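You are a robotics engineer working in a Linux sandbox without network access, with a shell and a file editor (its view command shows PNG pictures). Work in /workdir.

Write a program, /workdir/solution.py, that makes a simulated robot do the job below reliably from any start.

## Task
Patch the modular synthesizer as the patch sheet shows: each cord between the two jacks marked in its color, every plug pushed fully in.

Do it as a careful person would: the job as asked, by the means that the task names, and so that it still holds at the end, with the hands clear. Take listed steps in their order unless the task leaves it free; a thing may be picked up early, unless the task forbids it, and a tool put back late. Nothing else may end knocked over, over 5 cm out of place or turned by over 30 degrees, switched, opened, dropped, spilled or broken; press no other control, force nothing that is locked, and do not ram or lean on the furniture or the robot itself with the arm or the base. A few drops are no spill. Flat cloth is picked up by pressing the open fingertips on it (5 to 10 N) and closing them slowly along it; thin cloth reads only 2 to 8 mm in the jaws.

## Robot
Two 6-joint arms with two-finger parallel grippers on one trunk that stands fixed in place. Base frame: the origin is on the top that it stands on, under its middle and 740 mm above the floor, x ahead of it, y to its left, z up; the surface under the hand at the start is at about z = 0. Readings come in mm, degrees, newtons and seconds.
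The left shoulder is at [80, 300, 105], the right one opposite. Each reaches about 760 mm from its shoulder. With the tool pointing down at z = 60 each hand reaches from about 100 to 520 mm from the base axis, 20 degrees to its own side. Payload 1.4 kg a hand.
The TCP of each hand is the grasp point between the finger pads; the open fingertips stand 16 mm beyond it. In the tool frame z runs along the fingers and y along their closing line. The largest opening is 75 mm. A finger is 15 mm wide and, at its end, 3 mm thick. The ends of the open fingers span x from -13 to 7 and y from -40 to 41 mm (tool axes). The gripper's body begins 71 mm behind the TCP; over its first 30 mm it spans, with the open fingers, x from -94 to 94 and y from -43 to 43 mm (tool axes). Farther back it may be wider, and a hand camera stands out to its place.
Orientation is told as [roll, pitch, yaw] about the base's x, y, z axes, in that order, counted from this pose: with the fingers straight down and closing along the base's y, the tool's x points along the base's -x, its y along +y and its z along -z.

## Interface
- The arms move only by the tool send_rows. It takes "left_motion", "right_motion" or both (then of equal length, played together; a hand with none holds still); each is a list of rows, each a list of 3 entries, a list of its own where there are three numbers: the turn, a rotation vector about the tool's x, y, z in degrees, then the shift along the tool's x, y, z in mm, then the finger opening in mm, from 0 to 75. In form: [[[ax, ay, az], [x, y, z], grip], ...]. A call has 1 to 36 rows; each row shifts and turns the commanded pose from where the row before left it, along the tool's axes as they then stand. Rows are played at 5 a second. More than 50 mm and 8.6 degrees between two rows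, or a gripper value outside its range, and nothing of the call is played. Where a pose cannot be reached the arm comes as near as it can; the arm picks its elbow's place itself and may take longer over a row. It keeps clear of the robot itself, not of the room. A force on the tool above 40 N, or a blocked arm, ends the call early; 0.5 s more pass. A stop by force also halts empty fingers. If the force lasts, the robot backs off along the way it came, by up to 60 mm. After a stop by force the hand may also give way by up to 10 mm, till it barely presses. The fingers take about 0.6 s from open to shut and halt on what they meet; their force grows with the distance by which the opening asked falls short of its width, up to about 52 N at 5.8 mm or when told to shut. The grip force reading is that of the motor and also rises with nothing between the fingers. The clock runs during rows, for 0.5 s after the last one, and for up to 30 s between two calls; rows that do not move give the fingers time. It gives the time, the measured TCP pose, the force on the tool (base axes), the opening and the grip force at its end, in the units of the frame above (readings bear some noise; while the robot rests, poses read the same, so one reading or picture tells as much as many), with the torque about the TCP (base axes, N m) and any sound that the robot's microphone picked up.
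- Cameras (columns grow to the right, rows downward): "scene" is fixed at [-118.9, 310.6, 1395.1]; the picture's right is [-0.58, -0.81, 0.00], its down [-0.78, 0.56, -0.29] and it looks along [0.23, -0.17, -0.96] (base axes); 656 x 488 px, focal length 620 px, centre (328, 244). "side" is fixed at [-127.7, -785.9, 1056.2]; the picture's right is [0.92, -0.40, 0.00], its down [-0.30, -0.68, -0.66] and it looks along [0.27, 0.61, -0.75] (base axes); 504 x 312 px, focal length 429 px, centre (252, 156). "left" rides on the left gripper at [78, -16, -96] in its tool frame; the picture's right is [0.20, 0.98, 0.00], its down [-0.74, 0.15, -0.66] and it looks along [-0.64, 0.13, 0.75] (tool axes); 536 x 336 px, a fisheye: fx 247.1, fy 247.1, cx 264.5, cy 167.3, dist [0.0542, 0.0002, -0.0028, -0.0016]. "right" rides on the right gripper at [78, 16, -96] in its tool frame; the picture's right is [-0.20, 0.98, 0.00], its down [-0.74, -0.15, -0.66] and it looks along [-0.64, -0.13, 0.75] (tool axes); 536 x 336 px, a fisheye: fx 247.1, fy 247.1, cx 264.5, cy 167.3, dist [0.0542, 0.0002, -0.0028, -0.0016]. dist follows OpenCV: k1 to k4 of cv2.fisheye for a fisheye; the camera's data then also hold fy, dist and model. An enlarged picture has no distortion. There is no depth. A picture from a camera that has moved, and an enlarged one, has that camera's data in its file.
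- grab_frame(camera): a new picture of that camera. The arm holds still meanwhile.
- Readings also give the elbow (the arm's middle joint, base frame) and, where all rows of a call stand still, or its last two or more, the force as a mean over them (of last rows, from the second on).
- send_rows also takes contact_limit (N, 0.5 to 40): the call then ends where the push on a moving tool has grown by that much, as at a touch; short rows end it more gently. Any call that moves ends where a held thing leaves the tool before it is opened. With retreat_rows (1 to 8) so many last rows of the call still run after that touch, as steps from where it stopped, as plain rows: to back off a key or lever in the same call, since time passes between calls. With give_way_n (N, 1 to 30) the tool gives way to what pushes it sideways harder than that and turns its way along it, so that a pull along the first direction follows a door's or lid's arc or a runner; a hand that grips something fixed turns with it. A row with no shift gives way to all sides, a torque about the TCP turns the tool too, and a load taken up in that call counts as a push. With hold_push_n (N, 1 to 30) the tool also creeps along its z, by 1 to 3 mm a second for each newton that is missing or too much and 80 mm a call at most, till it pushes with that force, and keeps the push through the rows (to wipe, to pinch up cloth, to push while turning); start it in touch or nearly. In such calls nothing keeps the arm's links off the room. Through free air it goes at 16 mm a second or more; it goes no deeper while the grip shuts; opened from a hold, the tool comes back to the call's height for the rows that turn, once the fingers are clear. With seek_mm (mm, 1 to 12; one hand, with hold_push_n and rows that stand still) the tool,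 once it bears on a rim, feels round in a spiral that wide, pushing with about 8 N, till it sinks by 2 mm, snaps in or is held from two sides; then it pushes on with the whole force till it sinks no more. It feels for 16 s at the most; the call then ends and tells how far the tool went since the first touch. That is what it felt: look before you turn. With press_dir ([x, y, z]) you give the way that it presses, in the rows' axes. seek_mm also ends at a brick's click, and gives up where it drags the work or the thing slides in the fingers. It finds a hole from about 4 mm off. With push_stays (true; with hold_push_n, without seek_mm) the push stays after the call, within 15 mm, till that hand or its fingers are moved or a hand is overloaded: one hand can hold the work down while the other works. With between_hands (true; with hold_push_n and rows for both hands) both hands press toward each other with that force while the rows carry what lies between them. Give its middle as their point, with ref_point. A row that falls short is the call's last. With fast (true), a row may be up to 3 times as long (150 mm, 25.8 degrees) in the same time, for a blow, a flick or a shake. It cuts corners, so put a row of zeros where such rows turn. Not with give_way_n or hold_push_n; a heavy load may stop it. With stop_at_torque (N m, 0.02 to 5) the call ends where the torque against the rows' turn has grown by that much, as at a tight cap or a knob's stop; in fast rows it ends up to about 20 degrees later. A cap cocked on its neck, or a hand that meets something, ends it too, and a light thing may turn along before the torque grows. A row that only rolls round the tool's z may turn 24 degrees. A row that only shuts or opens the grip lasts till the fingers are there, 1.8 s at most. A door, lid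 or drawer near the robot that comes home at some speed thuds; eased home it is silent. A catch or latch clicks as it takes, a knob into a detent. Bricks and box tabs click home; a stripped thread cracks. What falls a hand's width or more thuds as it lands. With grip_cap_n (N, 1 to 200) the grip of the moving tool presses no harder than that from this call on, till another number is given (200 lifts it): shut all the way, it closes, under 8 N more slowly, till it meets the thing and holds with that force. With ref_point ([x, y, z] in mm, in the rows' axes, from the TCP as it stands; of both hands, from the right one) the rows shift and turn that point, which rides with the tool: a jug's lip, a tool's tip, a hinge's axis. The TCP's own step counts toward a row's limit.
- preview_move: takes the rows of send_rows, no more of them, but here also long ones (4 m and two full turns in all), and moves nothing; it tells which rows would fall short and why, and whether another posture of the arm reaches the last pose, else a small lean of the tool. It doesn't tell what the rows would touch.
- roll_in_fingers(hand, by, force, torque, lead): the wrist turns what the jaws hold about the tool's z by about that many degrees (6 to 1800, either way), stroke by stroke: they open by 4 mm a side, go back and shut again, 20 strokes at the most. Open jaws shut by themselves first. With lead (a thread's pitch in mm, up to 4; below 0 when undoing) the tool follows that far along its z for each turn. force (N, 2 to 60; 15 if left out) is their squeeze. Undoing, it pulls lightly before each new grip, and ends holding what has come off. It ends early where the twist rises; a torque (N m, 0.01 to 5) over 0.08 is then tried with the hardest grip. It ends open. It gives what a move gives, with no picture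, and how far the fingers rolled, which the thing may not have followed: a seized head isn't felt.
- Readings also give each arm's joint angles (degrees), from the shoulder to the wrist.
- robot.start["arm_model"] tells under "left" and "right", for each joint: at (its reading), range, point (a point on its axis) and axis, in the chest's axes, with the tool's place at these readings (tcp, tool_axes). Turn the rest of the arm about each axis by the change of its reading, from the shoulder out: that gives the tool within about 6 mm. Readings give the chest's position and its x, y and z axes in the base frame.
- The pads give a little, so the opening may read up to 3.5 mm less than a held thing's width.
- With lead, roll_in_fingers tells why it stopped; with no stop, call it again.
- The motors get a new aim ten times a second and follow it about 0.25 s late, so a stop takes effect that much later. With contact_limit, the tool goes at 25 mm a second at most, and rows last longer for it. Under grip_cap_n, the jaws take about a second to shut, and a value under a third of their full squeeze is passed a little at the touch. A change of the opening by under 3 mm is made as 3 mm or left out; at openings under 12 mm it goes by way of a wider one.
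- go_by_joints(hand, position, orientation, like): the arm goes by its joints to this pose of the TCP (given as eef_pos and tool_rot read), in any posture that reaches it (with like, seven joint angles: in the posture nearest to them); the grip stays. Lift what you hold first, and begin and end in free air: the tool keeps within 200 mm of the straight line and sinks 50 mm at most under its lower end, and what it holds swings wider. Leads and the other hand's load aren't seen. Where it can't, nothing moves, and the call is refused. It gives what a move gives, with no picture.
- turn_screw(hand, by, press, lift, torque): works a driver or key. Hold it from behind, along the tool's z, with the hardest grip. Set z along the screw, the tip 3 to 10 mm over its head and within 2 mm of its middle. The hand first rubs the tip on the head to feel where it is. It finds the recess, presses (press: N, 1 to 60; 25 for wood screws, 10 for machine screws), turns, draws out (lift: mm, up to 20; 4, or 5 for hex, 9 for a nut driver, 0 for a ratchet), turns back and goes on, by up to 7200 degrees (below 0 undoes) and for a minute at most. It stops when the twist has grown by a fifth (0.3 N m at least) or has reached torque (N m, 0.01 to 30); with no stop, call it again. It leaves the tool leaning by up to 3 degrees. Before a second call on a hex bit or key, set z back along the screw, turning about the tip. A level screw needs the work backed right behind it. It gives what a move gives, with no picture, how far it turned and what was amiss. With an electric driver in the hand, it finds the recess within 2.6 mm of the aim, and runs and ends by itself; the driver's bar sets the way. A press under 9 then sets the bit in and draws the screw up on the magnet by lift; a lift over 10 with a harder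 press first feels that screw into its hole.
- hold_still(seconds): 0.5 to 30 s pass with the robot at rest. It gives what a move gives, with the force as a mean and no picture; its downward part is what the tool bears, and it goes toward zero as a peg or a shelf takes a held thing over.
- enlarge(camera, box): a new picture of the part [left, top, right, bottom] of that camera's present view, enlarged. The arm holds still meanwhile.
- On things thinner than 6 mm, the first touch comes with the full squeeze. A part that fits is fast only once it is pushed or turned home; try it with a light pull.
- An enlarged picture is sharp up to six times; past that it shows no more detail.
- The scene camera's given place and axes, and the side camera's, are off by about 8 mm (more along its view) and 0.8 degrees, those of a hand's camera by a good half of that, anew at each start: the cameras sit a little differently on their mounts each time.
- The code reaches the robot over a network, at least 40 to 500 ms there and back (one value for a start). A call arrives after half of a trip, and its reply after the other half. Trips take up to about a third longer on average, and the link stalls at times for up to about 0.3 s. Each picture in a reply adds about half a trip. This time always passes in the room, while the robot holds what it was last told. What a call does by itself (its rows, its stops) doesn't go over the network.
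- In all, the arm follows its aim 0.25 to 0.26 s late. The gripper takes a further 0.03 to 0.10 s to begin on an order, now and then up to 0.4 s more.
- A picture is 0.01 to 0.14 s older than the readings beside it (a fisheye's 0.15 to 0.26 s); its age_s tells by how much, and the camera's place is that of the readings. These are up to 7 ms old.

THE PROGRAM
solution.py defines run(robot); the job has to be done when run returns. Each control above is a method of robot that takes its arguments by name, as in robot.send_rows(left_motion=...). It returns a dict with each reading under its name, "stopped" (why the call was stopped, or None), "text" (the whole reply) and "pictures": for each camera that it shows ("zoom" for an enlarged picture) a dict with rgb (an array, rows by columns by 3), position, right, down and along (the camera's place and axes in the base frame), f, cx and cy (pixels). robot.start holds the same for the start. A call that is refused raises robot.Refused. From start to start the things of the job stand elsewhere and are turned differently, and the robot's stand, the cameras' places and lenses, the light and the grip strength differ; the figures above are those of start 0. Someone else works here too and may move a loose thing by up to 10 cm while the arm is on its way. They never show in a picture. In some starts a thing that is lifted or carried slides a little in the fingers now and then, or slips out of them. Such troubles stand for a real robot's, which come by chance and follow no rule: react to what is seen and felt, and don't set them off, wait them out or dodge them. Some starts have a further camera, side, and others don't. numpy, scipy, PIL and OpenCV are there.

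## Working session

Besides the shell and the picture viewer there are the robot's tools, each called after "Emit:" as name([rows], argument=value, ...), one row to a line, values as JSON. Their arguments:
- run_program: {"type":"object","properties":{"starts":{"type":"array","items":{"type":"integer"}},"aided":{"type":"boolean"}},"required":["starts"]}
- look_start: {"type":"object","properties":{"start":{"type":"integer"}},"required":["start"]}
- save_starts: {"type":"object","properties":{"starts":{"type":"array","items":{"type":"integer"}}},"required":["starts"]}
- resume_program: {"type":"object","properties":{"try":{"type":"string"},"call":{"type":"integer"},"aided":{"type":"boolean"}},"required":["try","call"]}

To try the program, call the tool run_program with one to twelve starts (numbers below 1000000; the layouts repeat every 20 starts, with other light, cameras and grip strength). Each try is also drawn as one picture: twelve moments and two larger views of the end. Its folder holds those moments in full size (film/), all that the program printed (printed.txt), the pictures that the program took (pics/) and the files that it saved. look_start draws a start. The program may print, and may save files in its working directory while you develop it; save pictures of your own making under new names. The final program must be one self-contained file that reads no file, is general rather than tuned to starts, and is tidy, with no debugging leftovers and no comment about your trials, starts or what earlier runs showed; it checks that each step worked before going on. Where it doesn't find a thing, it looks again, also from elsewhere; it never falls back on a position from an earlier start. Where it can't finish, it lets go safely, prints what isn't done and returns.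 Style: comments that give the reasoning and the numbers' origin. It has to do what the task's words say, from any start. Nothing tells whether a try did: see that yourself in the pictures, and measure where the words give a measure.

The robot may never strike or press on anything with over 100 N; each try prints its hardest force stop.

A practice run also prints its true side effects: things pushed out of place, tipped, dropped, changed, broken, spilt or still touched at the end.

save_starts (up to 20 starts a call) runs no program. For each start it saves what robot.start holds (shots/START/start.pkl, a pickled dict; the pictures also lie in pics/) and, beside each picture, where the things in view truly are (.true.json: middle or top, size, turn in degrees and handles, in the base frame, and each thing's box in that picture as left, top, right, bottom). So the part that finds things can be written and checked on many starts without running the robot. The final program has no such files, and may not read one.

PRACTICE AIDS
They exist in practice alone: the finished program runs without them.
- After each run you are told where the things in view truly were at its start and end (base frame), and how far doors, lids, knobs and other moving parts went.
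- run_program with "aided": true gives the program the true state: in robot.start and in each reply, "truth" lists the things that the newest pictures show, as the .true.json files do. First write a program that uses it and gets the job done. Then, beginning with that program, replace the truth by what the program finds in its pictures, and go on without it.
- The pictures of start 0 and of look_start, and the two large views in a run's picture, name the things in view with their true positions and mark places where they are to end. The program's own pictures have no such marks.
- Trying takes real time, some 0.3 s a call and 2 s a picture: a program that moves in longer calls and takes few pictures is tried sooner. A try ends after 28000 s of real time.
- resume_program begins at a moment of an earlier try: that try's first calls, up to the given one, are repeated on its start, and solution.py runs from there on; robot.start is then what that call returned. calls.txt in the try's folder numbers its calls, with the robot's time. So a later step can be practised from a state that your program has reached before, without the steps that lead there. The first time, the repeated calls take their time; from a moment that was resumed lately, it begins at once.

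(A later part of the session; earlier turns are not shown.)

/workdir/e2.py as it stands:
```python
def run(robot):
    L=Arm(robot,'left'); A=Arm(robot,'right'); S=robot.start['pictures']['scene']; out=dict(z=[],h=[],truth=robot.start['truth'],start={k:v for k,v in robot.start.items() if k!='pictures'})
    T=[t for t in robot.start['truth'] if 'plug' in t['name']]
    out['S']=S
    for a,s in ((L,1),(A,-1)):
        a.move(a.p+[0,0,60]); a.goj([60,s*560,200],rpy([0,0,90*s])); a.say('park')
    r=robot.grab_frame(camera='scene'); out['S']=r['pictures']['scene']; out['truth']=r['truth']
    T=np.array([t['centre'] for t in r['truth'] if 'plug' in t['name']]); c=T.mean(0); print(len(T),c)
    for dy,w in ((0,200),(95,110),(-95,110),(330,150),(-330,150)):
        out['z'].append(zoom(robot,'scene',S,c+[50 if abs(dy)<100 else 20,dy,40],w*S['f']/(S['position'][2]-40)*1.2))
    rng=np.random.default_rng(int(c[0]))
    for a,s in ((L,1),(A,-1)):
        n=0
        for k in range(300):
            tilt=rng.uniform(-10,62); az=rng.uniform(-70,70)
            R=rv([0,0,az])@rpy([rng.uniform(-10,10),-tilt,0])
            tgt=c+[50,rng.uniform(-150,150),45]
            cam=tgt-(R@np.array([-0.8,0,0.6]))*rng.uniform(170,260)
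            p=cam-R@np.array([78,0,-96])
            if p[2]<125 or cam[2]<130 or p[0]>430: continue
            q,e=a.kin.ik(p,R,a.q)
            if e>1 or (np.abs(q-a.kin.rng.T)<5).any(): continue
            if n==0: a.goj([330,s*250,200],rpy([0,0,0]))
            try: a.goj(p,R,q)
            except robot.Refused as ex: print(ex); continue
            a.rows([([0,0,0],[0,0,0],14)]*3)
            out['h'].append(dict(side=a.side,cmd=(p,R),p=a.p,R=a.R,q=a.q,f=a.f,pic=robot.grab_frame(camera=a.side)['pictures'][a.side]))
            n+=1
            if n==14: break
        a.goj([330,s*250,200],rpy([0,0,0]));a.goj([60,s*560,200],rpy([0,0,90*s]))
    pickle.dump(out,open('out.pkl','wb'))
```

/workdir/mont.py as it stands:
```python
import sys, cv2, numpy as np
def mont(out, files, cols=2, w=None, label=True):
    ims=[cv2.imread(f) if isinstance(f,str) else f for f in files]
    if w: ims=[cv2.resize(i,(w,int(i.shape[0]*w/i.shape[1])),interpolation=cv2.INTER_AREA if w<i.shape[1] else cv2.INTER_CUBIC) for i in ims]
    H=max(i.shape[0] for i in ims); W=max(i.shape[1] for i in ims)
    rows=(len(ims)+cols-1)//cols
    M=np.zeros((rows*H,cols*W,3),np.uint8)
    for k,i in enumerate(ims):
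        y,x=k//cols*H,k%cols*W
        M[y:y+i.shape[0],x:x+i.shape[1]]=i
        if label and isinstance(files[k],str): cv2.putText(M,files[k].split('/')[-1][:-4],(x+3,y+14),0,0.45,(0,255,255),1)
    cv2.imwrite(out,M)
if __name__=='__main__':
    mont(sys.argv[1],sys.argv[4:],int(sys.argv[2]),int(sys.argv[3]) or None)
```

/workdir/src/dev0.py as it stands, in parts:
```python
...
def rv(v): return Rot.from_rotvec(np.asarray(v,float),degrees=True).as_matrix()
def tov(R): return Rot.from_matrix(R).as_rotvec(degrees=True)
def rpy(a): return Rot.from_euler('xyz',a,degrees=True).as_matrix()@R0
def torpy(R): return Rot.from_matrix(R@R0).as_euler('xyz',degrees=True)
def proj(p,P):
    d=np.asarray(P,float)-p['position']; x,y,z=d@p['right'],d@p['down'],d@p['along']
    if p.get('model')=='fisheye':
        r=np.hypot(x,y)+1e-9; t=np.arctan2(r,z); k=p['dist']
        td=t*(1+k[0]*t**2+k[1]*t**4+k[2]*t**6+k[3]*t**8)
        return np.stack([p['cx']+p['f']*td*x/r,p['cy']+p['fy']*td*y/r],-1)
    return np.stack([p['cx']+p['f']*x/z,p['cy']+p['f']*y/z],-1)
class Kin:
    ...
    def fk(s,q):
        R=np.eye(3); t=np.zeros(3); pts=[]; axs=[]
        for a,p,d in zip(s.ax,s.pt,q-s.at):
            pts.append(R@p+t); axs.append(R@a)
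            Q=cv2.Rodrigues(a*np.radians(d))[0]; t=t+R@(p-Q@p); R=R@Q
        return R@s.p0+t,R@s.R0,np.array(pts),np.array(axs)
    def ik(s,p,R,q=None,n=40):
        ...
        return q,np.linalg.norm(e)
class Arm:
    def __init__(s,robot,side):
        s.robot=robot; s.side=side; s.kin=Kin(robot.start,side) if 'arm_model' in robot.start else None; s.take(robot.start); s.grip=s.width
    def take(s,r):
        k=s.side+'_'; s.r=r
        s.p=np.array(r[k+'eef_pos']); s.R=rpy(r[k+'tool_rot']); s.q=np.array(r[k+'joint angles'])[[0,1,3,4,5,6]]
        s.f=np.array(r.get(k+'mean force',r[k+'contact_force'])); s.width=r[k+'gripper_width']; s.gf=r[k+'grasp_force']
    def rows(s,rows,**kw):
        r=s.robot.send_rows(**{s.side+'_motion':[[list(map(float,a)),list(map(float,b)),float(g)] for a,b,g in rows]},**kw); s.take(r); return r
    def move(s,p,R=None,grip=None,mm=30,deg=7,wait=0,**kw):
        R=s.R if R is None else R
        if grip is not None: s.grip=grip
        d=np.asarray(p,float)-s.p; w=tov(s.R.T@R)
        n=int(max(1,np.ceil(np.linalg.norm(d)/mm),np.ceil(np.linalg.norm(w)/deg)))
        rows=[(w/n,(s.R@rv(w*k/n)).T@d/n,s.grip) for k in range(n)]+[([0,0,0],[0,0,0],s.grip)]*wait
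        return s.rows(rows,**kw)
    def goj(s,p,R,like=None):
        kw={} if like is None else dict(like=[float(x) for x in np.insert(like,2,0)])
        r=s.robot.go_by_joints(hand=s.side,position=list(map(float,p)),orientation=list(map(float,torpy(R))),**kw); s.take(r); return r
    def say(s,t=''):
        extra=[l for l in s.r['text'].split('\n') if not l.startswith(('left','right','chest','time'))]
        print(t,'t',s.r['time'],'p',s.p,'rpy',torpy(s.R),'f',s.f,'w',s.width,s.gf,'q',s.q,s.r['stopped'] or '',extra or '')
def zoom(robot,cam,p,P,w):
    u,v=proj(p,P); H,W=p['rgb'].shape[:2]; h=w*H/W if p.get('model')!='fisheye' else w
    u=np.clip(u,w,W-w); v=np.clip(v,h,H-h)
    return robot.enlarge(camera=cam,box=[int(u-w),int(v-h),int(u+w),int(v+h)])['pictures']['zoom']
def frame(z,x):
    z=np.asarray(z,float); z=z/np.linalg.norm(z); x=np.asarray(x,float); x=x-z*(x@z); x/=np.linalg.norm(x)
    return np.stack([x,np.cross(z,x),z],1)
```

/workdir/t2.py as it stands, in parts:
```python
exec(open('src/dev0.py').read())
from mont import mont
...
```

```bash
cd /workdir; python3 - <<'E'
s=open('src/dev0.py').read()
a=s.index('class Arm'); b=s.index('def zoom')
s=s[:a]+'''class Arm:
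    def __init__(s,robot,side,start=None):
        s.robot=robot; s.side=side; s.kin=Kin(start or robot.start,side); s.take(robot.start); s.grip=min(75,s.width)
        s.goj(s.p,s.R,s.q)
    def take(s,r):
        k=s.side+'_'; s.r=r
        s.p=np.array(r[k+'eef_pos']); s.R=rpy(r[k+'tool_rot']); s.q=np.array(r[k+'joint angles'])[[0,1,3,4,5,6]]
        s.f=np.array(r.get(k+'mean force',r[k+'contact_force'])); s.width=r[k+'gripper_width']; s.gf=r[k+'grasp_force']
    def rows(s,rows,**kw):
        r=s.robot.send_rows(**{s.side+'_motion':[[list(map(float,a)),list(map(float,b)),float(g)] for a,b,g in rows]},**kw); s.take(r); return r
    def path(s,poses,grip=None,mm=40,deg=8,wait=2,**kw):
        if grip is not None: s.grip=grip
        rows=[]
        for p,R in poses:
            d=np.asarray(p,float)-s.cp; w=tov(s.cR.T@R)
            n=int(max(1,np.ceil(np.linalg.norm(d)/mm),np.ceil(np.linalg.norm(w)/deg)))
            rows+=[(w/n,(s.cR@rv(w*k/n)).T@d/n,s.grip) for k in range(n)]
            s.cp,s.cR=np.asarray(p,float),R
        rows+=[([0,0,0],[0,0,0],s.grip)]*wait
        for k in range(0,len(rows),36):
            r=s.rows(rows[k:k+36],**kw)
            if r['stopped']: break
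        return r
    def move(s,p,R=None,**kw): return s.path([(p,s.cR if R is None else R)],**kw)
    def joint(s,q,**kw):
        q0,_=s.kin.ik(s.cp,s.cR,s.q); n=int(np.abs(q-q0).max()/5)+1
        return s.path([s.kin.fk(q0+(q-q0)*(k+1)/n)[:2] for k in range(n)],**kw)
    def goj(s,p,R,like=None):
        kw={} if like is None else dict(like=[float(x) for x in np.insert(like,2,0)])
        r=s.robot.go_by_joints(hand=s.side,position=list(map(float,p)),orientation=list(map(float,torpy(R))),**kw); s.take(r); s.cp,s.cR=np.array(p,float),R; return r
    def say(s,t=''):
        extra=[l for l in s.r['text'].split('\\n') if not l.startswith(('left','right','chest','time'))]
        print(t,'t',s.r['time'],'p',s.p,'lag',s.cp-s.p,tov(s.cR@s.R.T),'f',s.f,'w',s.width,s.gf,'q',s.q,s.r['stopped'] or '',extra or '')
'''+s[b:]
open('src/dev0.py','w').write(s)
s=open('e2.py').read()
s=s.replace("a.move(a.p+[0,0,60]); a.goj([60,s*560,200],rpy([0,0,90*s])); a.say('park')","a.move(a.p+[0,0,50]); a.joint(np.array([-95,10,80,75,90,0.])); a.say('park')")
s=s.replace("            if n==0: a.goj([330,s*250,200],rpy([0,0,0]))\n            try: a.goj(p,R,q)\n            except robot.Refused as ex: print(ex); continue\n            a.rows([([0,0,0],[0,0,0],14)]*3)\n",
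"            if abs(q[4]-90)>70 or min(a.kin.fk(a.q+(q-a.q)*t)[0][2] for t in np.linspace(0,1,9))<120: continue\n            a.joint(q,grip=14,wait=3); a.say()\n")
s=s.replace("a.goj([330,s*250,200],rpy([0,0,0]));a.goj([60,s*560,200],rpy([0,0,90*s]))","a.joint(np.array([0,10,70,60,90,0.])); a.joint(np.array([-95,10,80,75,90,0.]))")
open('e2.py','w').write(s)
E
cat src/dev0.py e2.py > solution.py; python3 - <<'E'
exec(open('src/dev0.py').read())
s=pickle.load(open('shots/0/start.pkl','rb'))
for side in('left','right'):
    k=Kin(s,side); print(k.fk(np.array([-95,10,80,75,90,0.]))[0],k.fk(np.array([0,10,70,60,90,0.]))[0])
E
```

```text
[ 31.2 629.3 181.5] [477.4 300.  254.3]
[  31.2 -629.3  181.6] [ 477.4 -300.   254.3]
```

Emit:
run_program(starts=[0], aided=true)

```text
start 0: the program ran to its end; ended at 48 s after 20 calls; force stops 0; side effects: none; picture: runs/005_start0/film.png
truly, at the start (base frame, mm): red patch cord middle [389.0, -239.0, 12.0]; red patch plug middle [259.0, -228.0, 16.0], turned -86.0 degrees; red patch plug middle [262.0, -268.0, 16.0], turned -86.0 degrees; yellow patch cord middle [348.0, 330.0, 12.0]; yellow patch plug middle [218.0, 341.0, 16.0], turned -86.0 degrees; yellow patch plug middle [221.0, 301.0, 16.0], turned -86.0 degrees; blue patch cord middle [336.0, 490.0, 12.0]; blue patch plug middle [207.0, 500.0, 16.0], turned -86.0 degrees; blue patch plug middle [210.0, 461.0, 16.0], turned -86.0 degrees; green patch cord middle [342.0, 410.0, 12.0]; green patch plug middle [213.0, 421.0, 16.0], turned -86.0 degrees; green patch plug middle [215.0, 381.0, 16.0], turned -86.0 degrees; orange patch cord middle [394.0, -318.0, 12.0]; orange patch plug middle [265.0, -308.0, 16.0], turned -86.0 degrees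; orange patch plug middle [268.0, -347.0, 16.0], turned -86.0 degrees; purple patch cord middle [383.0, -159.0, 12.0]
truly, at the end (base frame, mm): red patch cord middle [389.0, -239.0, 12.0]; red patch plug middle [259.0, -228.0, 16.0], turned -86.0 degrees; red patch plug middle [262.0, -268.0, 16.0], turned -86.0 degrees; yellow patch cord middle [348.0, 330.0, 12.0]; yellow patch plug middle [218.0, 341.0, 16.0], turned -86.0 degrees; yellow patch plug middle [221.0, 301.0, 16.0], turned -86.0 degrees; blue patch cord middle [336.0, 490.0, 12.0]; blue patch plug middle [207.0, 500.0, 16.0], turned -86.0 degrees; blue patch plug middle [210.0, 461.0, 16.0], turned -86.0 degrees; green patch cord middle [342.0, 410.0, 12.0]; green patch plug middle [213.0, 421.0, 16.0], turned -86.0 degrees; green patch plug middle [215.0, 381.0, 16.0], turned -86.0 degrees; orange patch cord middle [394.0, -318.0, 12.0]; orange patch plug middle [265.0, -308.0, 16.0], turned -86.0 degrees; orange patch plug middle [268.0, -347.0, 16.0], turned -86.0 degrees; purple patch cord middle [383.0, -159.0, 12.0]
park t 7.7 p [ 30.5 629.4 163.2] lag [ 0.7 -0.1 18.3] [ 1.  -0.  -0.4] f [-0.1  2.9  1.5] w 74.9 0.1 q [-95.1  10.2  84.   71.9  90.2   0.3]  
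park t 14.0 p [  30.6 -630.6  152.2] lag [ 0.6  1.3 29.4] [-0.9  0.2  0.4] f [-0.3 -3.2  1.2] w 74.9 0.2 q [-95.1  10.   86.7  69.3  90.    0.3]  
10 [233.8 125.4  16. ]
 t 21.3 p [189.8 181.  114.2] lag [-3.5 -0.5 14.6] [-0.1  1.1  0.2] f [ 1.8 -0.1  1.1] w 13.6 0.1 q [ 25.9 -15.2 121.2  76.7  85.6  58.6]  
 t 37.6 p [173.1  70.8 102.3] lag [ 0.8  2.9 24.4] [-0.3  0.8 -0.3] f [-1.8 -2.9 -1.4] w 14.0 0.0 q [64.1 28.8 75.  73.3 80.8 50.2]
```

```bash
cd /workdir; cat > e3.py <<'E'
def run(robot):
    A=Arm(robot,'right'); A.say('init')
    A.move(A.cp); A.say('rest')
    A.move(A.cp+[0,0,50]); A.say('up')
    A.move(A.cp); A.say('rest')
    A.move(A.cp+[0,0,50]); A.say('up')
    A.move(A.cp+[0,-200,0]); A.say('y')
    A.move(A.cp+[0,200,0]); A.say('y')
    A.move(A.cp+[-100,0,0]); A.say('x')
    A.move(A.cp+[100,0,0]); A.say('x')
    A.move(A.cp+[0,0,-100]); A.say('down')
    A.move(A.cp+[0,0,50]); A.say('up')
    A.move(A.cp,rpy([0,-40,0])); A.say('pitch')
    A.move(A.cp,rpy([0,0,0])); A.say('pitch')
    A.move(A.cp+[200,0,0],rpy([0,-40,0])); A.say('pitch+x')
    A.move(A.cp+[-200,0,0],rpy([0,0,0])); A.say('pitch+x')
    A.move(A.cp+[0,-200,0],rpy([0,0,-40])); A.say('yaw+y')
    A.move(A.cp+[0,200,0],rpy([0,0,0])); A.say('yaw+y')
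    for k in range(3):
        A.move(A.cp+[0,0,-20]); A.say('down')
    for k in range(3):
        A.move(A.cp+[0,0,20]); A.say('up')
    A.move(A.cp+[0,0,-250],mm=10,contact_limit=4); A.say('touch')
    A.move(A.cp); A.say('rest')
    A.move(A.cp+[0,0,30]); A.say('up')
E
cat src/dev0.py e3.py > solution.py
```

```text
(no output)
```

Emit:
run_program(starts=[11])

```text
start 11: the program ran to its end; ended at 41 s after 26 calls; force stops 0; side effects: none; picture: runs/006_start11/film.png
truly, at the start (base frame, mm): red patch cord middle [384.0, -95.0, 12.0]; red patch plug middle [256.0, -75.0, 16.0], turned -90.0 degrees; red patch plug middle [256.0, -115.0, 16.0], turned -90.0 degrees; yellow patch cord middle [384.0, 475.0, 12.0]; yellow patch plug middle [256.0, 495.0, 16.0], turned -90.0 degrees; yellow patch plug middle [256.0, 455.0, 16.0], turned -90.0 degrees; blue patch cord middle [384.0, 635.0, 12.0]; blue patch plug middle [256.0, 655.0, 16.0], turned -90.0 degrees; blue patch plug middle [256.0, 615.0, 16.0], turned -90.0 degrees; green patch cord middle [384.0, 555.0, 12.0]; green patch plug middle [256.0, 575.0, 16.0], turned -90.0 degrees; green patch plug middle [256.0, 535.0, 16.0], turned -90.0 degrees; orange patch cord middle [384.0, -175.0, 12.0]; orange patch plug middle [256.0, -155.0, 16.0], turned -90.0 degrees; orange patch plug middle [256.0, -195.0, 16.0], turned -90.0 degrees; purple patch cord middle [384.0, -15.0, 12.0]
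truly, at the end (base frame, mm): red patch cord middle [384.0, -95.0, 12.0]; red patch plug middle [256.0, -75.0, 16.0], turned -90.0 degrees; red patch plug middle [256.0, -115.0, 16.0], turned -90.0 degrees; yellow patch cord middle [384.0, 475.0, 12.0]; yellow patch plug middle [256.0, 495.0, 16.0], turned -90.0 degrees; yellow patch plug middle [256.0, 455.0, 16.0], turned -90.0 degrees; blue patch cord middle [384.0, 635.0, 12.0]; blue patch plug middle [256.0, 655.0, 16.0], turned -90.0 degrees; blue patch plug middle [256.0, 615.0, 16.0], turned -90.0 degrees; green patch cord middle [384.0, 555.0, 12.0]; green patch plug middle [256.0, 575.0, 16.0], turned -90.0 degrees; green patch plug middle [256.0, 535.0, 16.0], turned -90.0 degrees; orange patch cord middle [384.0, -175.0, 12.0]; orange patch plug middle [256.0, -155.0, 16.0], turned -90.0 degrees; orange patch plug middle [256.0, -195.0, 16.0], turned -90.0 degrees; purple patch cord middle [384.0, -15.0, 12.0]
 91.9] lag [   2.3 -108.4   80.1] [ 0.  -0.3 -0.1] f [2.  0.3 0.6] w 75.1 0.2 q [ 23.3  -4.9 122.7  24.9 104.5  18.2]  
pitch t 18.5 p [ 394.7 -186.2   95.3] lag [   3.3 -108.6   76.7] [0.4 1.4 0.3] f [-2.9 -0.5 -1. ] w 75.1 0.0 q [17.  26.5 78.3 73.9 90.8 17.3]  
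pitch+x t 20.5 p [ 589.1 -180.7  101. ] lag [   8.9 -114.1   71. ] [-0.8  0.3 -0.2] f [-3.6 -0.2 -1.1] w 75.1 0.0 q [14.4 34.8 70.8 34.8 98.5 11.4]  
pitch+x t 22.5 p [ 400.9 -186.7   90. ] lag [  -2.9 -108.1   82. ] [ 0.7  0.8 -0.2] f [3.5 0.8 0.4] w 75.1 0.1 q [16.8 28.6 76.5 74.3 90.9 16.6]  
yaw+y t 24.6 p [ 394.6 -386.8   95.3] lag [   3.4 -108.    76.7] [ 0.6  1.3 -0.3] f [-2.8  0.1 -1.3] w 75.1 0.0 q [-17.2  24.1  81.7  72.7  90.2  22.4]  
yaw+y t 26.6 p [ 393.4 -184.2   95.5] lag [   4.6 -110.6   76.5] [-0.5  1.5  0.5] f [-3.6 -0.4 -1.2] w 75.1 0.2 q [17.  26.  79.  73.5 89.9 17.5]  
down t 27.8 p [ 397.3 -183.    82.6] lag [   0.7 -111.8   69.4] [-0.6  1.9  0.5] f [0.  0.1 1.4] w 75.1 0.1 q [17.  26.7 80.9 70.4 89.9 17.4]  
down t 29.1 p [ 398.2 -182.7   62.3] lag [  -0.2 -112.1   69.7] [-0.6  1.8  0.5] f [0.1 0.1 1.2] w 75.1 0.0 q [17.  27.5 84.4 66.3 90.  17.4]  
down t 30.3 p [ 397.8 -182.6   43.4] lag [   0.2 -112.2   68.6] [-0.6  1.8  0.4] f [-0.1  0.3  0.8] w 75.1 0.1 q [17.  28.2 87.7 62.2 90.  17.4]  
up t 31.5 p [ 393.9 -184.3   51.7] lag [   4.1 -110.5   80.3] [-0.2  0.6  0.4] f [-2.  -0.2 -1. ] w 75.1 0.1 q [17.  28.2 85.9 65.3 90.  17.4]  
up t 32.7 p [ 394.8 -184.    69.7] lag [   3.2 -110.8   82.3] [-0.1  0.2  0.4] f [-1.1  0.  -0.9] w 75.1 0.0 q [17.  28.1 82.  69.6 90.  17.4]  
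up t 34.0 p [ 394.  -184.    86.8] lag [   4.  -110.8   85.2] [-0.  -0.3  0.4] f [-0.7  0.2 -1.2] w 75.1 0.0 q [17.  28.1 78.1 74.  90.  17.4]  
touch t 38.2 p [ 398.1 -182.1   25.7] lag [  -0.1 -112.7 -103.7] [-0.8  1.8  0.4] f [-1.8  0.5  0.3] w 75.1 0.1 q [17.1 29.2 90.2 58.6 89.8 17.4] stopped in row 9 (right hand): the force on the tool changed by as much as was asked; the commanded pose now lies on the row's line, as far along as the tool got ["stopped in row 9 (right hand): the force on the tool changed by as much as was asked; the commanded pose now lies on the row's line, as far along as the tool got"]
rest t 39.4 p [ 395.2 -182.5   26.5] lag [   2.8 -112.3 -104.5] [-0.5  1.2  0.3] f [-2.1 -0.3 -0.4] w 75.1 0.1 q [17.1 29.2 90.2 59.3 89.9 17.4]  
up t 40.7 p [ 393.5 -183.3   48.1] lag [   4.5 -111.5  -96.1] [-0.  -0.3  0.3] f [ 0.  -0.2 -1. ] w 75.1 0.1 q [17.1 29.1 85.5 65.7 89.9 17.4]
```

```bash
cd /workdir; head -12 runs/006_start11/printed.txt | cut -c1-330; cat runs/006_start11/calls.txt | head -14
```

```text
init t 0.8 p [ 398.  -294.5  122. ] lag [ 0.  -0.3  0. ] [0. 0. 0.] f [-0.3  0.7  0.7] w 75.1 0.0 q [ 0.5 26.  73.5 81.8 89.4  0.8]  
rest t 2.0 p [ 398.  -294.5  122. ] lag [ 0.  -0.3  0. ] [0. 0. 0.] f [ 0.3 -0.1 -0.2] w 75.1 0.1 q [ 0.5 26.  73.5 81.8 89.4  0.8]  
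up t 3.0 p [ 397.  -294.5  147.6] lag [ 1.  -0.3 24.4] [ 0.   0.5 -0. ] f [-2.3 -0.6 -1.1] w 75.1 0.0 q [ 0.5 26.1 67.4 87.3 89.4  0.8]  
rest t 4.3 p [ 396.3 -294.5  147.5] lag [ 1.7 -0.3 24.5] [ 0.   0.3 -0. ] f [-2.4  0.1 -1.4] w 75.1 0.0 q [ 0.5 26.1 67.4 87.5 89.4  0.8]  
up t 5.1 p [ 396.3 -294.5  147.5] lag [ 1.7 -0.3 74.5] [ 0.   0.4 -0.1] f [-0.3 -0.3 -0.6] w 75.1 0.1 q [ 0.5 26.1 67.4 87.5 89.4  0.8]  
y t 6.3 p [ 392.5 -373.5  149.2] lag [   5.5 -121.3   72.8] [0.1 1.1 1. ] f [-3.7  0.7 -1.2] w 75.1 0.1 q [-11.4  26.4  66.4  87.5  89.5 -10.1]  
y t 8.0 p [ 394.3 -185.4  146.8] lag [   3.7 -109.4   75.2] [-0.2  1.4 -1.5] f [-4.  -1.3 -2.4] w 75.1 0.0 q [16.7 28.7 63.4 87.5 89.2 15.5]  
x t 9.6 p [ 297.9 -187.6  142.1] lag [   0.1 -107.2   79.9] [ 0.1  0.3 -0.3] f [1.6 0.5 1. ] w 75.1 0.2 q [21.3  7.5 92.9 80.3 89.2 21.3]  
x t 11.2 p [ 392.6 -186.3  143.4] lag [   5.4 -108.5   78.6] [-0.2  1.1  0.3] f [-3.  -0.6 -1.5] w 75.1 0.0 q [16.4 28.2 65.  86.7 89.2 17. ]  
down t 12.8 p [ 395.6 -185.5   51.7] lag [   2.4 -109.3   70.3] [-0.4  1.9  0.2] f [-0.4  0.2  0.3] w 75.1 0.1 q [16.4 28.2 85.9 65.  89.2 16.9]  
up t 14.3 p [ 392.7 -187.3   88.9] lag [   5.3 -107.5   83.1] [0.1 0.2 0.2] f [-1.  -0.1 -0.9] w 75.1 0.1 q [16.3 28.2 77.7 75.  89.2 16.8]  
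pitch t 16.5 p [ 395.7 -186.4   91.9] lag [   2.3 -108.4   80.1] [ 0.  -0.3 -0.1] f [2.  0.3 0.6] w 75.1 0.2 q [ 23.3  -4.9 122.7  24.9 104.5  18.2]  
1 0.8 s go_by_joints
2 2.0 s send_rows
3 3.0 s send_rows
4 4.3 s send_rows
5 5.1 s send_rows
6 6.3 s send_rows
7 8.0 s send_rows
8 9.6 s send_rows
9 11.2 s send_rows
10 12.8 s send_rows
11 14.3 s send_rows
12 16.5 s send_rows
13 18.5 s send_rows
14 20.5 s send_rows
```

```bash
cd /workdir; python3 - <<'E'
s=open('e2.py').read()
s=s.replace("a.move(a.p+[0,0,50]); a.joint","a.joint(a.q+[0,0,-12,-8,0,0]); a.joint")
s=s.replace("c=T.mean(0); print(len(T),c)","c=(T[T[:,1].argmax()]+T[T[:,1].argmin()])/2; print(len(T),c)")
s=s.replace("        n=0\n","        n=0; a.joint(np.array([20,10,80,50,90,0.]))\n").replace("range(300)","range(1500)").replace("a.joint(q,grip=14,wait=3); a.say()","a.joint(q,grip=14,wait=3); a.say() if np.abs(a.p-a.cp).max()>9 else 0")
s=s.replace("p[2]<125","p[2]<130").replace("tilt=rng.uniform(-10,62)","tilt=rng.uniform(0,62)").replace("rng.uniform(170,260)","rng.uniform(170,280)")
open('e2.py','w').write(s)
E
cat src/dev0.py e2.py > solution.py
```

```text
(no output)
```

Emit:
run_program(starts=[0,11], aided=true)

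```text
start 0: the program ran to its end; ended at 41 s after 18 calls; force stops 0; side effects: none; picture: runs/007_start0/film.png
truly, at the start (base frame, mm): red patch cord middle [389.0, -239.0, 12.0]; red patch plug middle [259.0, -228.0, 16.0], turned -86.0 degrees; red patch plug middle [262.0, -268.0, 16.0], turned -86.0 degrees; yellow patch cord middle [348.0, 330.0, 12.0]; yellow patch plug middle [218.0, 341.0, 16.0], turned -86.0 degrees; yellow patch plug middle [221.0, 301.0, 16.0], turned -86.0 degrees; blue patch cord middle [336.0, 490.0, 12.0]; blue patch plug middle [207.0, 500.0, 16.0], turned -86.0 degrees; blue patch plug middle [210.0, 461.0, 16.0], turned -86.0 degrees; green patch cord middle [342.0, 410.0, 12.0]; green patch plug middle [213.0, 421.0, 16.0], turned -86.0 degrees; green patch plug middle [215.0, 381.0, 16.0], turned -86.0 degrees; orange patch cord middle [394.0, -318.0, 12.0]; orange patch plug middle [265.0, -308.0, 16.0], turned -86.0 degrees; orange patch plug middle [268.0, -347.0, 16.0], turned -86.0 degrees; purple patch cord middle [383.0, -159.0, 12.0]
truly, at the end (base frame, mm): red patch cord middle [389.0, -239.0, 12.0]; red patch plug middle [259.0, -228.0, 16.0], turned -86.0 degrees; red patch plug middle [262.0, -268.0, 16.0], turned -86.0 degrees; yellow patch cord middle [348.0, 330.0, 12.0]; yellow patch plug middle [218.0, 341.0, 16.0], turned -86.0 degrees; yellow patch plug middle [221.0, 301.0, 16.0], turned -86.0 degrees; blue patch cord middle [336.0, 490.0, 12.0]; blue patch plug middle [207.0, 500.0, 16.0], turned -86.0 degrees; blue patch plug middle [210.0, 461.0, 16.0], turned -86.0 degrees; green patch cord middle [342.0, 410.0, 12.0]; green patch plug middle [213.0, 421.0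, 16.0], turned -86.0 degrees; green patch plug middle [215.0, 381.0, 16.0], turned -86.0 degrees; orange patch cord middle [394.0, -318.0, 12.0]; orange patch plug middle [265.0, -308.0, 16.0], turned -86.0 degrees; orange patch plug middle [268.0, -347.0, 16.0], turned -86.0 degrees; purple patch cord middle [383.0, -159.0, 12.0]
park t 8.3 p [ 31.4 634.  178.4] lag [-0.2 -4.7  3.1] [ 0.  -0.1 -0.2] f [-0.1  3.2  1.8] w 74.9 0.0 q [-94.8  10.9  79.6  74.5  90.2   0.4]  
park t 15.0 p [  31.8 -633.8  177.9] lag [-0.6  4.5  3.7] [-0.2  0.1  0.2] f [-0.1 -3.   1.7] w 74.9 0.1 q [-94.9  11.1  79.5  74.7  90.    0.3]  
10 [237.5  76.5  16. ]

start 11: the program ran to its end; ended at 41 s after 18 calls; force stops 0; side effects: none; picture: runs/007_start11/film.png
truly, at the start (base frame, mm): red patch cord middle [384.0, -95.0, 12.0]; red patch plug middle [256.0, -75.0, 16.0], turned -90.0 degrees; red patch plug middle [256.0, -115.0, 16.0], turned -90.0 degrees; yellow patch cord middle [384.0, 475.0, 12.0]; yellow patch plug middle [256.0, 495.0, 16.0], turned -90.0 degrees; yellow patch plug middle [256.0, 455.0, 16.0], turned -90.0 degrees; blue patch cord middle [384.0, 635.0, 12.0]; blue patch plug middle [256.0, 655.0, 16.0], turned -90.0 degrees; blue patch plug middle [256.0, 615.0, 16.0], turned -90.0 degrees; green patch cord middle [384.0, 555.0, 12.0]; green patch plug middle [256.0, 575.0, 16.0], turned -90.0 degrees; green patch plug middle [256.0, 535.0, 16.0], turned -90.0 degrees; orange patch cord middle [384.0, -175.0, 12.0]; orange patch plug middle [256.0, -155.0, 16.0], turned -90.0 degrees; orange patch plug middle [256.0, -195.0, 16.0], turned -90.0 degrees; purple patch cord middle [384.0, -15.0, 12.0]
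truly, at the end (base frame, mm): red patch cord middle [384.0, -95.0, 12.0]; red patch plug middle [256.0, -75.0, 16.0], turned -90.0 degrees; red patch plug middle [256.0, -115.0, 16.0], turned -90.0 degrees; yellow patch cord middle [384.0, 475.0, 12.0]; yellow patch plug middle [256.0, 495.0, 16.0], turned -90.0 degrees; yellow patch plug middle [256.0, 455.0, 16.0], turned -90.0 degrees; blue patch cord middle [384.0, 635.0, 12.0]; blue patch plug middle [256.0, 655.0, 16.0], turned -90.0 degrees; blue patch plug middle [256.0, 615.0, 16.0], turned -90.0 degrees; green patch cord middle [384.0, 555.0, 12.0]; green patch plug middle [256.0, 575.0, 16.0], turned -90.0 degrees; green patch plug middle [256.0, 535.0, 16.0], turned -90.0 degrees; orange patch cord middle [384.0, -175.0, 12.0]; orange patch plug middle [256.0, -155.0, 16.0], turned -90.0 degrees; orange patch plug middle [256.0, -195.0, 16.0], turned -90.0 degrees; purple patch cord middle [384.0, -15.0, 12.0]
park t 8.3 p [ 28.3 634.8 178. ] lag [ 3.  -5.5  3.6] [-0.1 -0.3  0.1] f [-0.8  2.8  1.4] w 75.1 0.0 q [-95.3  11.   79.6  74.3  90.1  -0.5]  
park t 14.9 p [  31.4 -634.5  179.1] lag [-0.1  5.2  2.5] [ 0.  -0.   0.4] f [-0.4 -3.2  1.8] w 75.1 0.1 q [-94.9  11.1  79.3  74.6  90.2   0.5]  
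10 [256. 230.  16.]
```

```bash
cd /workdir; ls runs; python3 mont.py v/a.png 4 400 $(ls runs/007_start0/pics/*zoom.png | head -3) $(ls runs/007_start0/pics/0[1-9]*{left,right}.png | head -13)
```

```text
002_start3
003_start3
004_start0
004_start11
004_start9
005_start0
006_start11
007_start0
007_start11ls: cannot access 'runs/007_start0/pics/0[1-9]*left.png': No such file or directory
ls: cannot access 'runs/007_start0/pics/0[1-9]*right.png': No such file or directory
```

View /workdir/v/a.png

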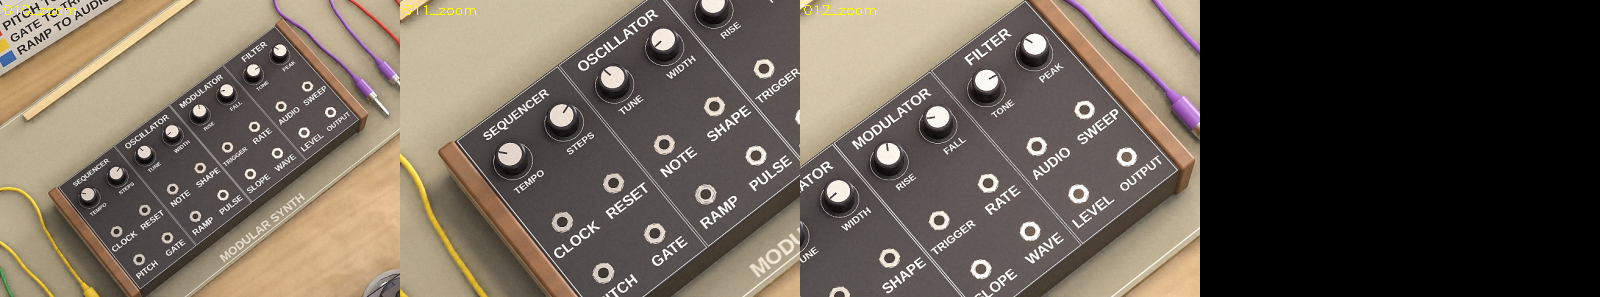

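```bash
cd /workdir; python3 - <<'E'
s=open('e2.py').read()
a=s.index("            tilt=rng"); b=s.index("            q,e=a.kin.ik")
s=s[:a]+'''            tilt=rng.uniform(-5,50); az=rng.uniform(-60,60)
            R=rv([0,0,az])@rpy([rng.uniform(-10,10),-tilt,0])
            p=c+[rng.uniform(10,70),rng.uniform(-130,130),rng.uniform(105,140)]
'''+s[b:]
s=s.replace("np.linspace(0,1,9))<120","np.linspace(0,1,9))<110")
open('e2.py','w').write(s)
E
cat src/dev0.py e2.py > solution.py; python3 - <<'E'
exec(open('src/dev0.py').read())
s=pickle.load(open('shots/0/start.pkl','rb')); rng=np.random.default_rng(0)
for c in ([237,76,16],[256,230,16]):
  for side in('left','right'):
    k=Kin(s,side); q0=np.array([20,10,80,50,90,0.]); n=0
    for i in range(100):
        tilt=rng.uniform(-5,50); az=rng.uniform(-60,60)
        R=rv([0,0,az])@rpy([rng.uniform(-10,10),-tilt,0])
        p=np.array(c)+[rng.uniform(10,70),rng.uniform(-130,130),rng.uniform(105,140)]
        q,e=k.ik(p,R,q0); n+= e<1 and not (np.abs(q-k.rng.T)<5).any() and abs(q[4]-90)<70
    print(side,n,k.fk(q0)[0])
E
```

```text
left 79 [465.5 152.4 212.7]
right 47 [ 465.6 -152.4  212.7]
left 93 [465.5 152.4 212.7]
right 9 [ 465.6 -152.4  212.7]
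```

Emit:
run_program(starts=[0,9], aided=true)

```text
start 0: the program ran to its end; ended at 125 s after 74 calls; force stops 0; side effects: none; picture: runs/008_start0/film.png
truly, at the start (base frame, mm): red patch cord middle [389.0, -239.0, 12.0]; red patch plug middle [259.0, -228.0, 16.0], turned -86.0 degrees; red patch plug middle [262.0, -268.0, 16.0], turned -86.0 degrees; yellow patch cord middle [348.0, 330.0, 12.0]; yellow patch plug middle [218.0, 341.0, 16.0], turned -86.0 degrees; yellow patch plug middle [221.0, 301.0, 16.0], turned -86.0 degrees; blue patch cord middle [336.0, 490.0, 12.0]; blue patch plug middle [207.0, 500.0, 16.0], turned -86.0 degrees; blue patch plug middle [210.0, 461.0, 16.0], turned -86.0 degrees; green patch cord middle [342.0, 410.0, 12.0]; green patch plug middle [213.0, 421.0, 16.0], turned -86.0 degrees; green patch plug middle [215.0, 381.0, 16.0], turned -86.0 degrees; orange patch cord middle [394.0, -318.0, 12.0]; orange patch plug middle [265.0, -308.0, 16.0], turned -86.0 degrees; orange patch plug middle [268.0, -347.0, 16.0], turned -86.0 degrees; purple patch cord middle [383.0, -159.0, 12.0]
truly, at the end (base frame, mm): red patch cord middle [389.0, -239.0, 12.0]; red patch plug middle [259.0, -228.0, 16.0], turned -86.0 degrees; red patch plug middle [262.0, -268.0, 16.0], turned -86.0 degrees; yellow patch cord middle [348.0, 330.0, 12.0]; yellow patch plug middle [218.0, 341.0, 16.0], turned -86.0 degrees; yellow patch plug middle [221.0, 301.0, 16.0], turned -86.0 degrees; blue patch cord middle [336.0, 490.0, 12.0]; blue patch plug middle [207.0, 500.0, 16.0], turned -86.0 degrees; blue patch plug middle [210.0, 461.0, 16.0], turned -86.0 degrees; green patch cord middle [342.0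, 410.0, 12.0]; green patch plug middle [213.0, 421.0, 16.0], turned -86.0 degrees; green patch plug middle [215.0, 381.0, 16.0], turned -86.0 degrees; orange patch cord middle [394.0, -318.0, 12.0]; orange patch plug middle [265.0, -308.0, 16.0], turned -86.0 degrees; orange patch plug middle [268.0, -347.0, 16.0], turned -86.0 degrees; purple patch cord middle [383.0, -159.0, 12.0]
park t 8.3 p [ 31.5 634.9 177.6] lag [-0.3 -5.6  3.9] [ 0.1  0.  -0.4] f [-0.1  3.1  1.7] w 74.9 0.0 q [-94.8  11.2  79.5  74.5  90.2   0.5]  
park t 15.0 p [  31.8 -634.6  178.1] lag [-0.6  5.3  3.5] [-0.2  0.1  0.4] f [-0.3 -3.1  1.4] w 74.9 0.1 q [-94.9  11.2  79.3  74.6  90.    0.5]  
10 [237.5  76.5  16. ]

start 9: the program ran to its end; ended at 147 s after 74 calls; force stops 0; side effects: none; picture: runs/008_start9/film.png
truly, at the start (base frame, mm): red patch cord middle [360.0, -198.0, 12.0]; red patch plug middle [233.0, -173.0, 16.0], turned -92.0 degrees; red patch plug middle [231.0, -213.0, 16.0], turned -92.0 degrees; yellow patch cord middle [383.0, 372.0, 12.0]; yellow patch plug middle [255.0, 396.0, 16.0], turned -92.0 degrees; yellow patch plug middle [254.0, 357.0, 16.0], turned -92.0 degrees; blue patch cord middle [389.0, 531.0, 12.0]; blue patch plug middle [262.0, 556.0, 16.0], turned -92.0 degrees; blue patch plug middle [260.0, 516.0, 16.0], turned -92.0 degrees; green patch cord middle [386.0, 452.0, 12.0]; green patch plug middle [258.0, 476.0, 16.0], turned -92.0 degrees; green patch plug middle [257.0, 437.0, 16.0], turned -92.0 degrees; orange patch cord middle [357.0, -278.0, 12.0]; orange patch plug middle [230.0, -253.0, 16.0], turned -92.0 degrees; orange patch plug middle [228.0, -293.0, 16.0], turned -92.0 degrees; purple patch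 cord middle [363.0, -118.0, 12.0]
truly, at the end (base frame, mm): red patch cord middle [360.0, -198.0, 12.0]; red patch plug middle [233.0, -173.0, 16.0], turned -92.0 degrees; red patch plug middle [231.0, -213.0, 16.0], turned -92.0 degrees; yellow patch cord middle [383.0, 372.0, 12.0]; yellow patch plug middle [255.0, 396.0, 16.0], turned -92.0 degrees; yellow patch plug middle [254.0, 357.0, 16.0], turned -92.0 degrees; blue patch cord middle [389.0, 531.0, 12.0]; blue patch plug middle [262.0, 556.0, 16.0], turned -92.0 degrees; blue patch plug middle [260.0, 516.0, 16.0], turned -92.0 degrees; green patch cord middle [386.0, 452.0, 12.0]; green patch plug middle [258.0, 476.0, 16.0], turned -92.0 degrees; green patch plug middle [257.0, 437.0, 16.0], turned -92.0 degrees; orange patch cord middle [357.0, -278.0, 12.0]; orange patch plug middle [230.0, -253.0, 16.0], turned -92.0 degrees; orange patch plug middle [228.0, -293.0, 16.0], turned -92.0 degrees; purple patch cord middle [363.0, -118.0, 12.0]
park t 8.8 p [ 31.6 628.7 182.2] lag [-0.4  0.6 -0.7] [-0.4 -0.7  0.8] f [ 0.7 -3.  -1.8] w 74.9 0.0 q [-94.6   9.4  80.6  74.5  90.5  -0.6]  
park t 15.7 p [  30.7 -635.1  178.6] lag [0.6 5.9 2.9] [-0.1 -0.2  0.3] f [-0.6 -2.9  1.5] w 74.9 0.1 q [-94.9  11.3  79.1  74.7  90.3   0.3]  
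10 [245.  131.5  16. ]
 t 114.2 p [271.7 128.7 133. ] lag [-1.4 -1.  11. ] [ 1.3 -1.1 -0.5] f [1.5 3.9 1.4] w 13.6 0.0 q [ 69.3  26.6  73.8  51.2 116.6  45.8]  
 t 119.9 p [304.5  12.2 139.9] lag [ 2.5  4.9 13.4] [ 2.3 -0.9  0.5] f [-0.4  0.2 -1.4] w 13.6 0.1 q [ 60.    7.5  98.2  42.9 115.2  22.1]  
 t 129.8 p [257.3 148.9 132.9] lag [-0.5 -0.9  9.3] [ 1.3 -0.4  0.7] f [1.4 3.6 1.1] w 13.6 0.2 q [65.  19.3 88.  29.8 87.8  5.9]
```

```bash
cd /workdir; python3 mont.py v/a.png 4 400 $(ls runs/008_start0/pics/0[1-9]*{left,right}.png | head -12)
```

```text
(no output)
```

View /workdir/v/a.png

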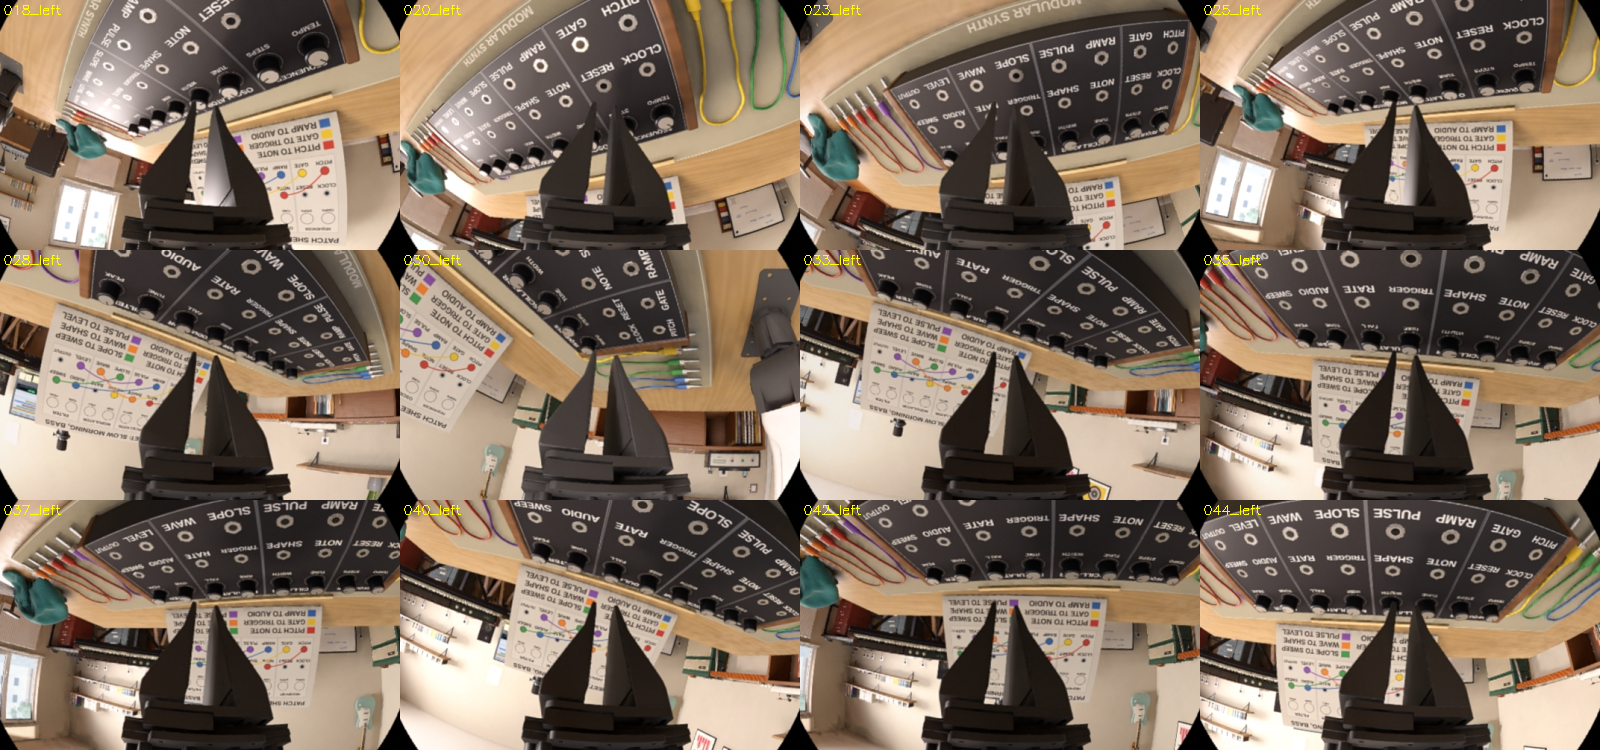

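```bash
cd /workdir; cat > t3.py <<'E'
exec(open('src/dev0.py').read())
from mont import mont
from scipy.optimize import least_squares
def ray(p,uv):
    uv=np.asarray(uv,float); d=((uv[...,0]-p['cx'])/p['f'])[...,None]*p['right']+((uv[...,1]-p['cy'])/p['f'])[...,None]*p['down']+p['along']; return d
def onz(p,uv,z):
    d=ray(p,uv); return p['position']+d*((z-p['position'][2])/d[...,2])[...,None]
def top(p,c,z,hx,hy,s):
    X,Y=np.meshgrid(c[0]+hx-np.arange(0,2*hx*s)/s,c[1]+hy-np.arange(0,2*hy*s)/s,indexing='ij')
    uv=proj(p,np.stack([X,Y,X*0+z],-1)).astype(np.float32)
    return cv2.remap(p['rgb'],uv[...,0],uv[...,1],cv2.INTER_CUBIC),X,Y
ims=[]; data=[]
for run in ('007_start0','007_start11','008_start9','008_start0'):
    o=pickle.load(open(f'runs/{run}/out.pkl','rb'))
    T=np.array([t['centre'] for t in o['truth'] if 'plug' in t['name']]); c=(T[T[:,1].argmax()]+T[T[:,1].argmin()])/2
    ey=T[T[:,1].argmax()]-c; ey/=np.linalg.norm(ey); ex=np.cross(ey,[0,0,1])
    J=[]
    for k in (1,2):
        im,X,Y=top(o['z'][k],c+[40,0,0],55,100,220,4)
        g=cv2.GaussianBlur(im.mean(2).astype(np.float32),(0,0),1)
        r=np.hypot(*np.mgrid[-28:29,-28:29])/4; t=((r>3.5)&(r<6.3)).astype(np.float32)
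        m=cv2.matchTemplate(g,t,cv2.TM_CCOEFF_NORMED); m[cv2.erode((g>1).astype(np.uint8),np.ones((61,61)))[28:-28,28:-28]==0]=0
        pk=np.argwhere((m==cv2.dilate(m,np.ones((41,41))))&(m>0.65))
        for a,b in pk:
            da=0.5*(m[a-1,b]-m[a+1,b])/(m[a-1,b]-2*m[a,b]+m[a+1,b]); db=0.5*(m[a,b-1]-m[a,b+1])/(m[a,b-1]-2*m[a,b]+m[a,b+1])
            J.append([X[a+28,b+28]-da/4,Y[a+28,b+28]-db/4,55])
    J=np.array(J); L=np.stack([(J-c)@ex,(J-c)@ey],1); print(run,o['S']['position']); print(L[np.lexsort((L[:,1],L[:,0]>L[:,0].mean()))].T)
    # barrels
    B=[]
    for k,s in ((3,1),(4,-1)):
        im,X,Y=top(o['z'][k],c+ey*s*325,16,70,140,3)
        hsv=cv2.cvtColor(im,cv2.COLOR_RGB2HSV); m=cv2.morphologyEx((hsv[...,1]>(150 if s>0 else 105)).astype(np.uint8),cv2.MORPH_OPEN,cv2.getStructuringElement(cv2.MORPH_ELLIPSE,(19,19)))
        n,lab,st,ce=cv2.connectedComponentsWithStats(m)
        for i in range(1,n):
            if 1500<st[i,4]<4500: B.append([X[lab==i].mean(),Y[lab==i].mean(),16])
        if len(ims)<2: ims.append(im[...,::-1])
    B=np.array(B); Lb=np.stack([(B-c)@ex,(B-c)@ey],1); print(Lb[Lb[:,1].argsort()].T)
    data.append((o['S'],c,ex,ey,J,B))
pickle.dump(data,open('v/d.pkl','wb'))
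o=pickle.load(open('runs/007_start11/out.pkl','rb'))
a=top(o['z'][0],[306,230],55,90,210,4)[0][...,::-1]
cv2.imwrite('v/a.png',np.vstack([np.hstack(ims),a]))
E
python3 t3.py
```

```text
007_start0 [-118.9  310.6 1395.1]
[[ -16.9  -16.2  -15.5  -14.8  -14.2  -13.5  -12.8  -12.1   28.8   29.5   30.2   30.8   30.8   31.5   31.5   32.2   32.9   33.6]
 [-162.  -118.2  -74.5  -30.7   13.1   56.8  100.5  144.3 -162.6 -118.9  -75.1  -31.4  -31.3   12.4   12.4   56.1   99.9  143.6]]
[[  -9.1   -8.3   -7.8   -7.1   38.2    1.4    2.4]
 [-427.  -387.6 -348.1 -308.6 -202.8  216.2  256.9]]
007_start11 [ 586.    59.4 1107.5]
[[  19.5   19.7   19.9   20.    20.    20.1   20.2   20.3   20.5   20.6   65.5   65.6   65.7   65.9   65.9   66.    66.    66.1   66.3   66.4]
 [-157.2 -113.1  -69.1  -25.1  -25.1   18.9   18.9   62.8  106.7  150.5 -157.2 -113.1  -69.   -25.   -25.    19.    19.    62.9  106.8  150.7]]
[[  34.8   35.8   33.4   33.3   38. ]
 [-427.9 -387.5 -348.5 -308.5  215.8]]
008_start9 [  22.3  -71.7 1051.9]
[[   3.8    3.5    3.1   49.5   49.2   48.8]
 [-152.3 -108.7  -64.9 -152.  -108.3  -64.6]]
[[  -0.1   18.2   17.8   17.4   17.1   47.9   13.3   12.9]
 [-454.9 -419.7 -380.4 -340.8 -301.5  200.8  221.3  261. ]]
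008_start0 [-118.9  310.6 1395.1]
[[ -16.9  -16.2  -15.5  -14.8  -14.2  -13.5  -12.8  -12.1   28.8   29.5   30.2   30.8   30.8   31.5   31.5   32.2   32.9   33.6]
 [-162.  -118.2  -74.5  -30.7   13.1   56.8  100.5  144.3 -162.6 -118.9  -75.1  -31.4  -31.3   12.4   12.4   56.1   99.9  143.6]]
[[  -9.1   -8.3   -7.8   -7.1   38.2    1.3    2.4]
 [-427.  -387.5 -348.  -308.6 -202.8  216.1  256.9]]
```

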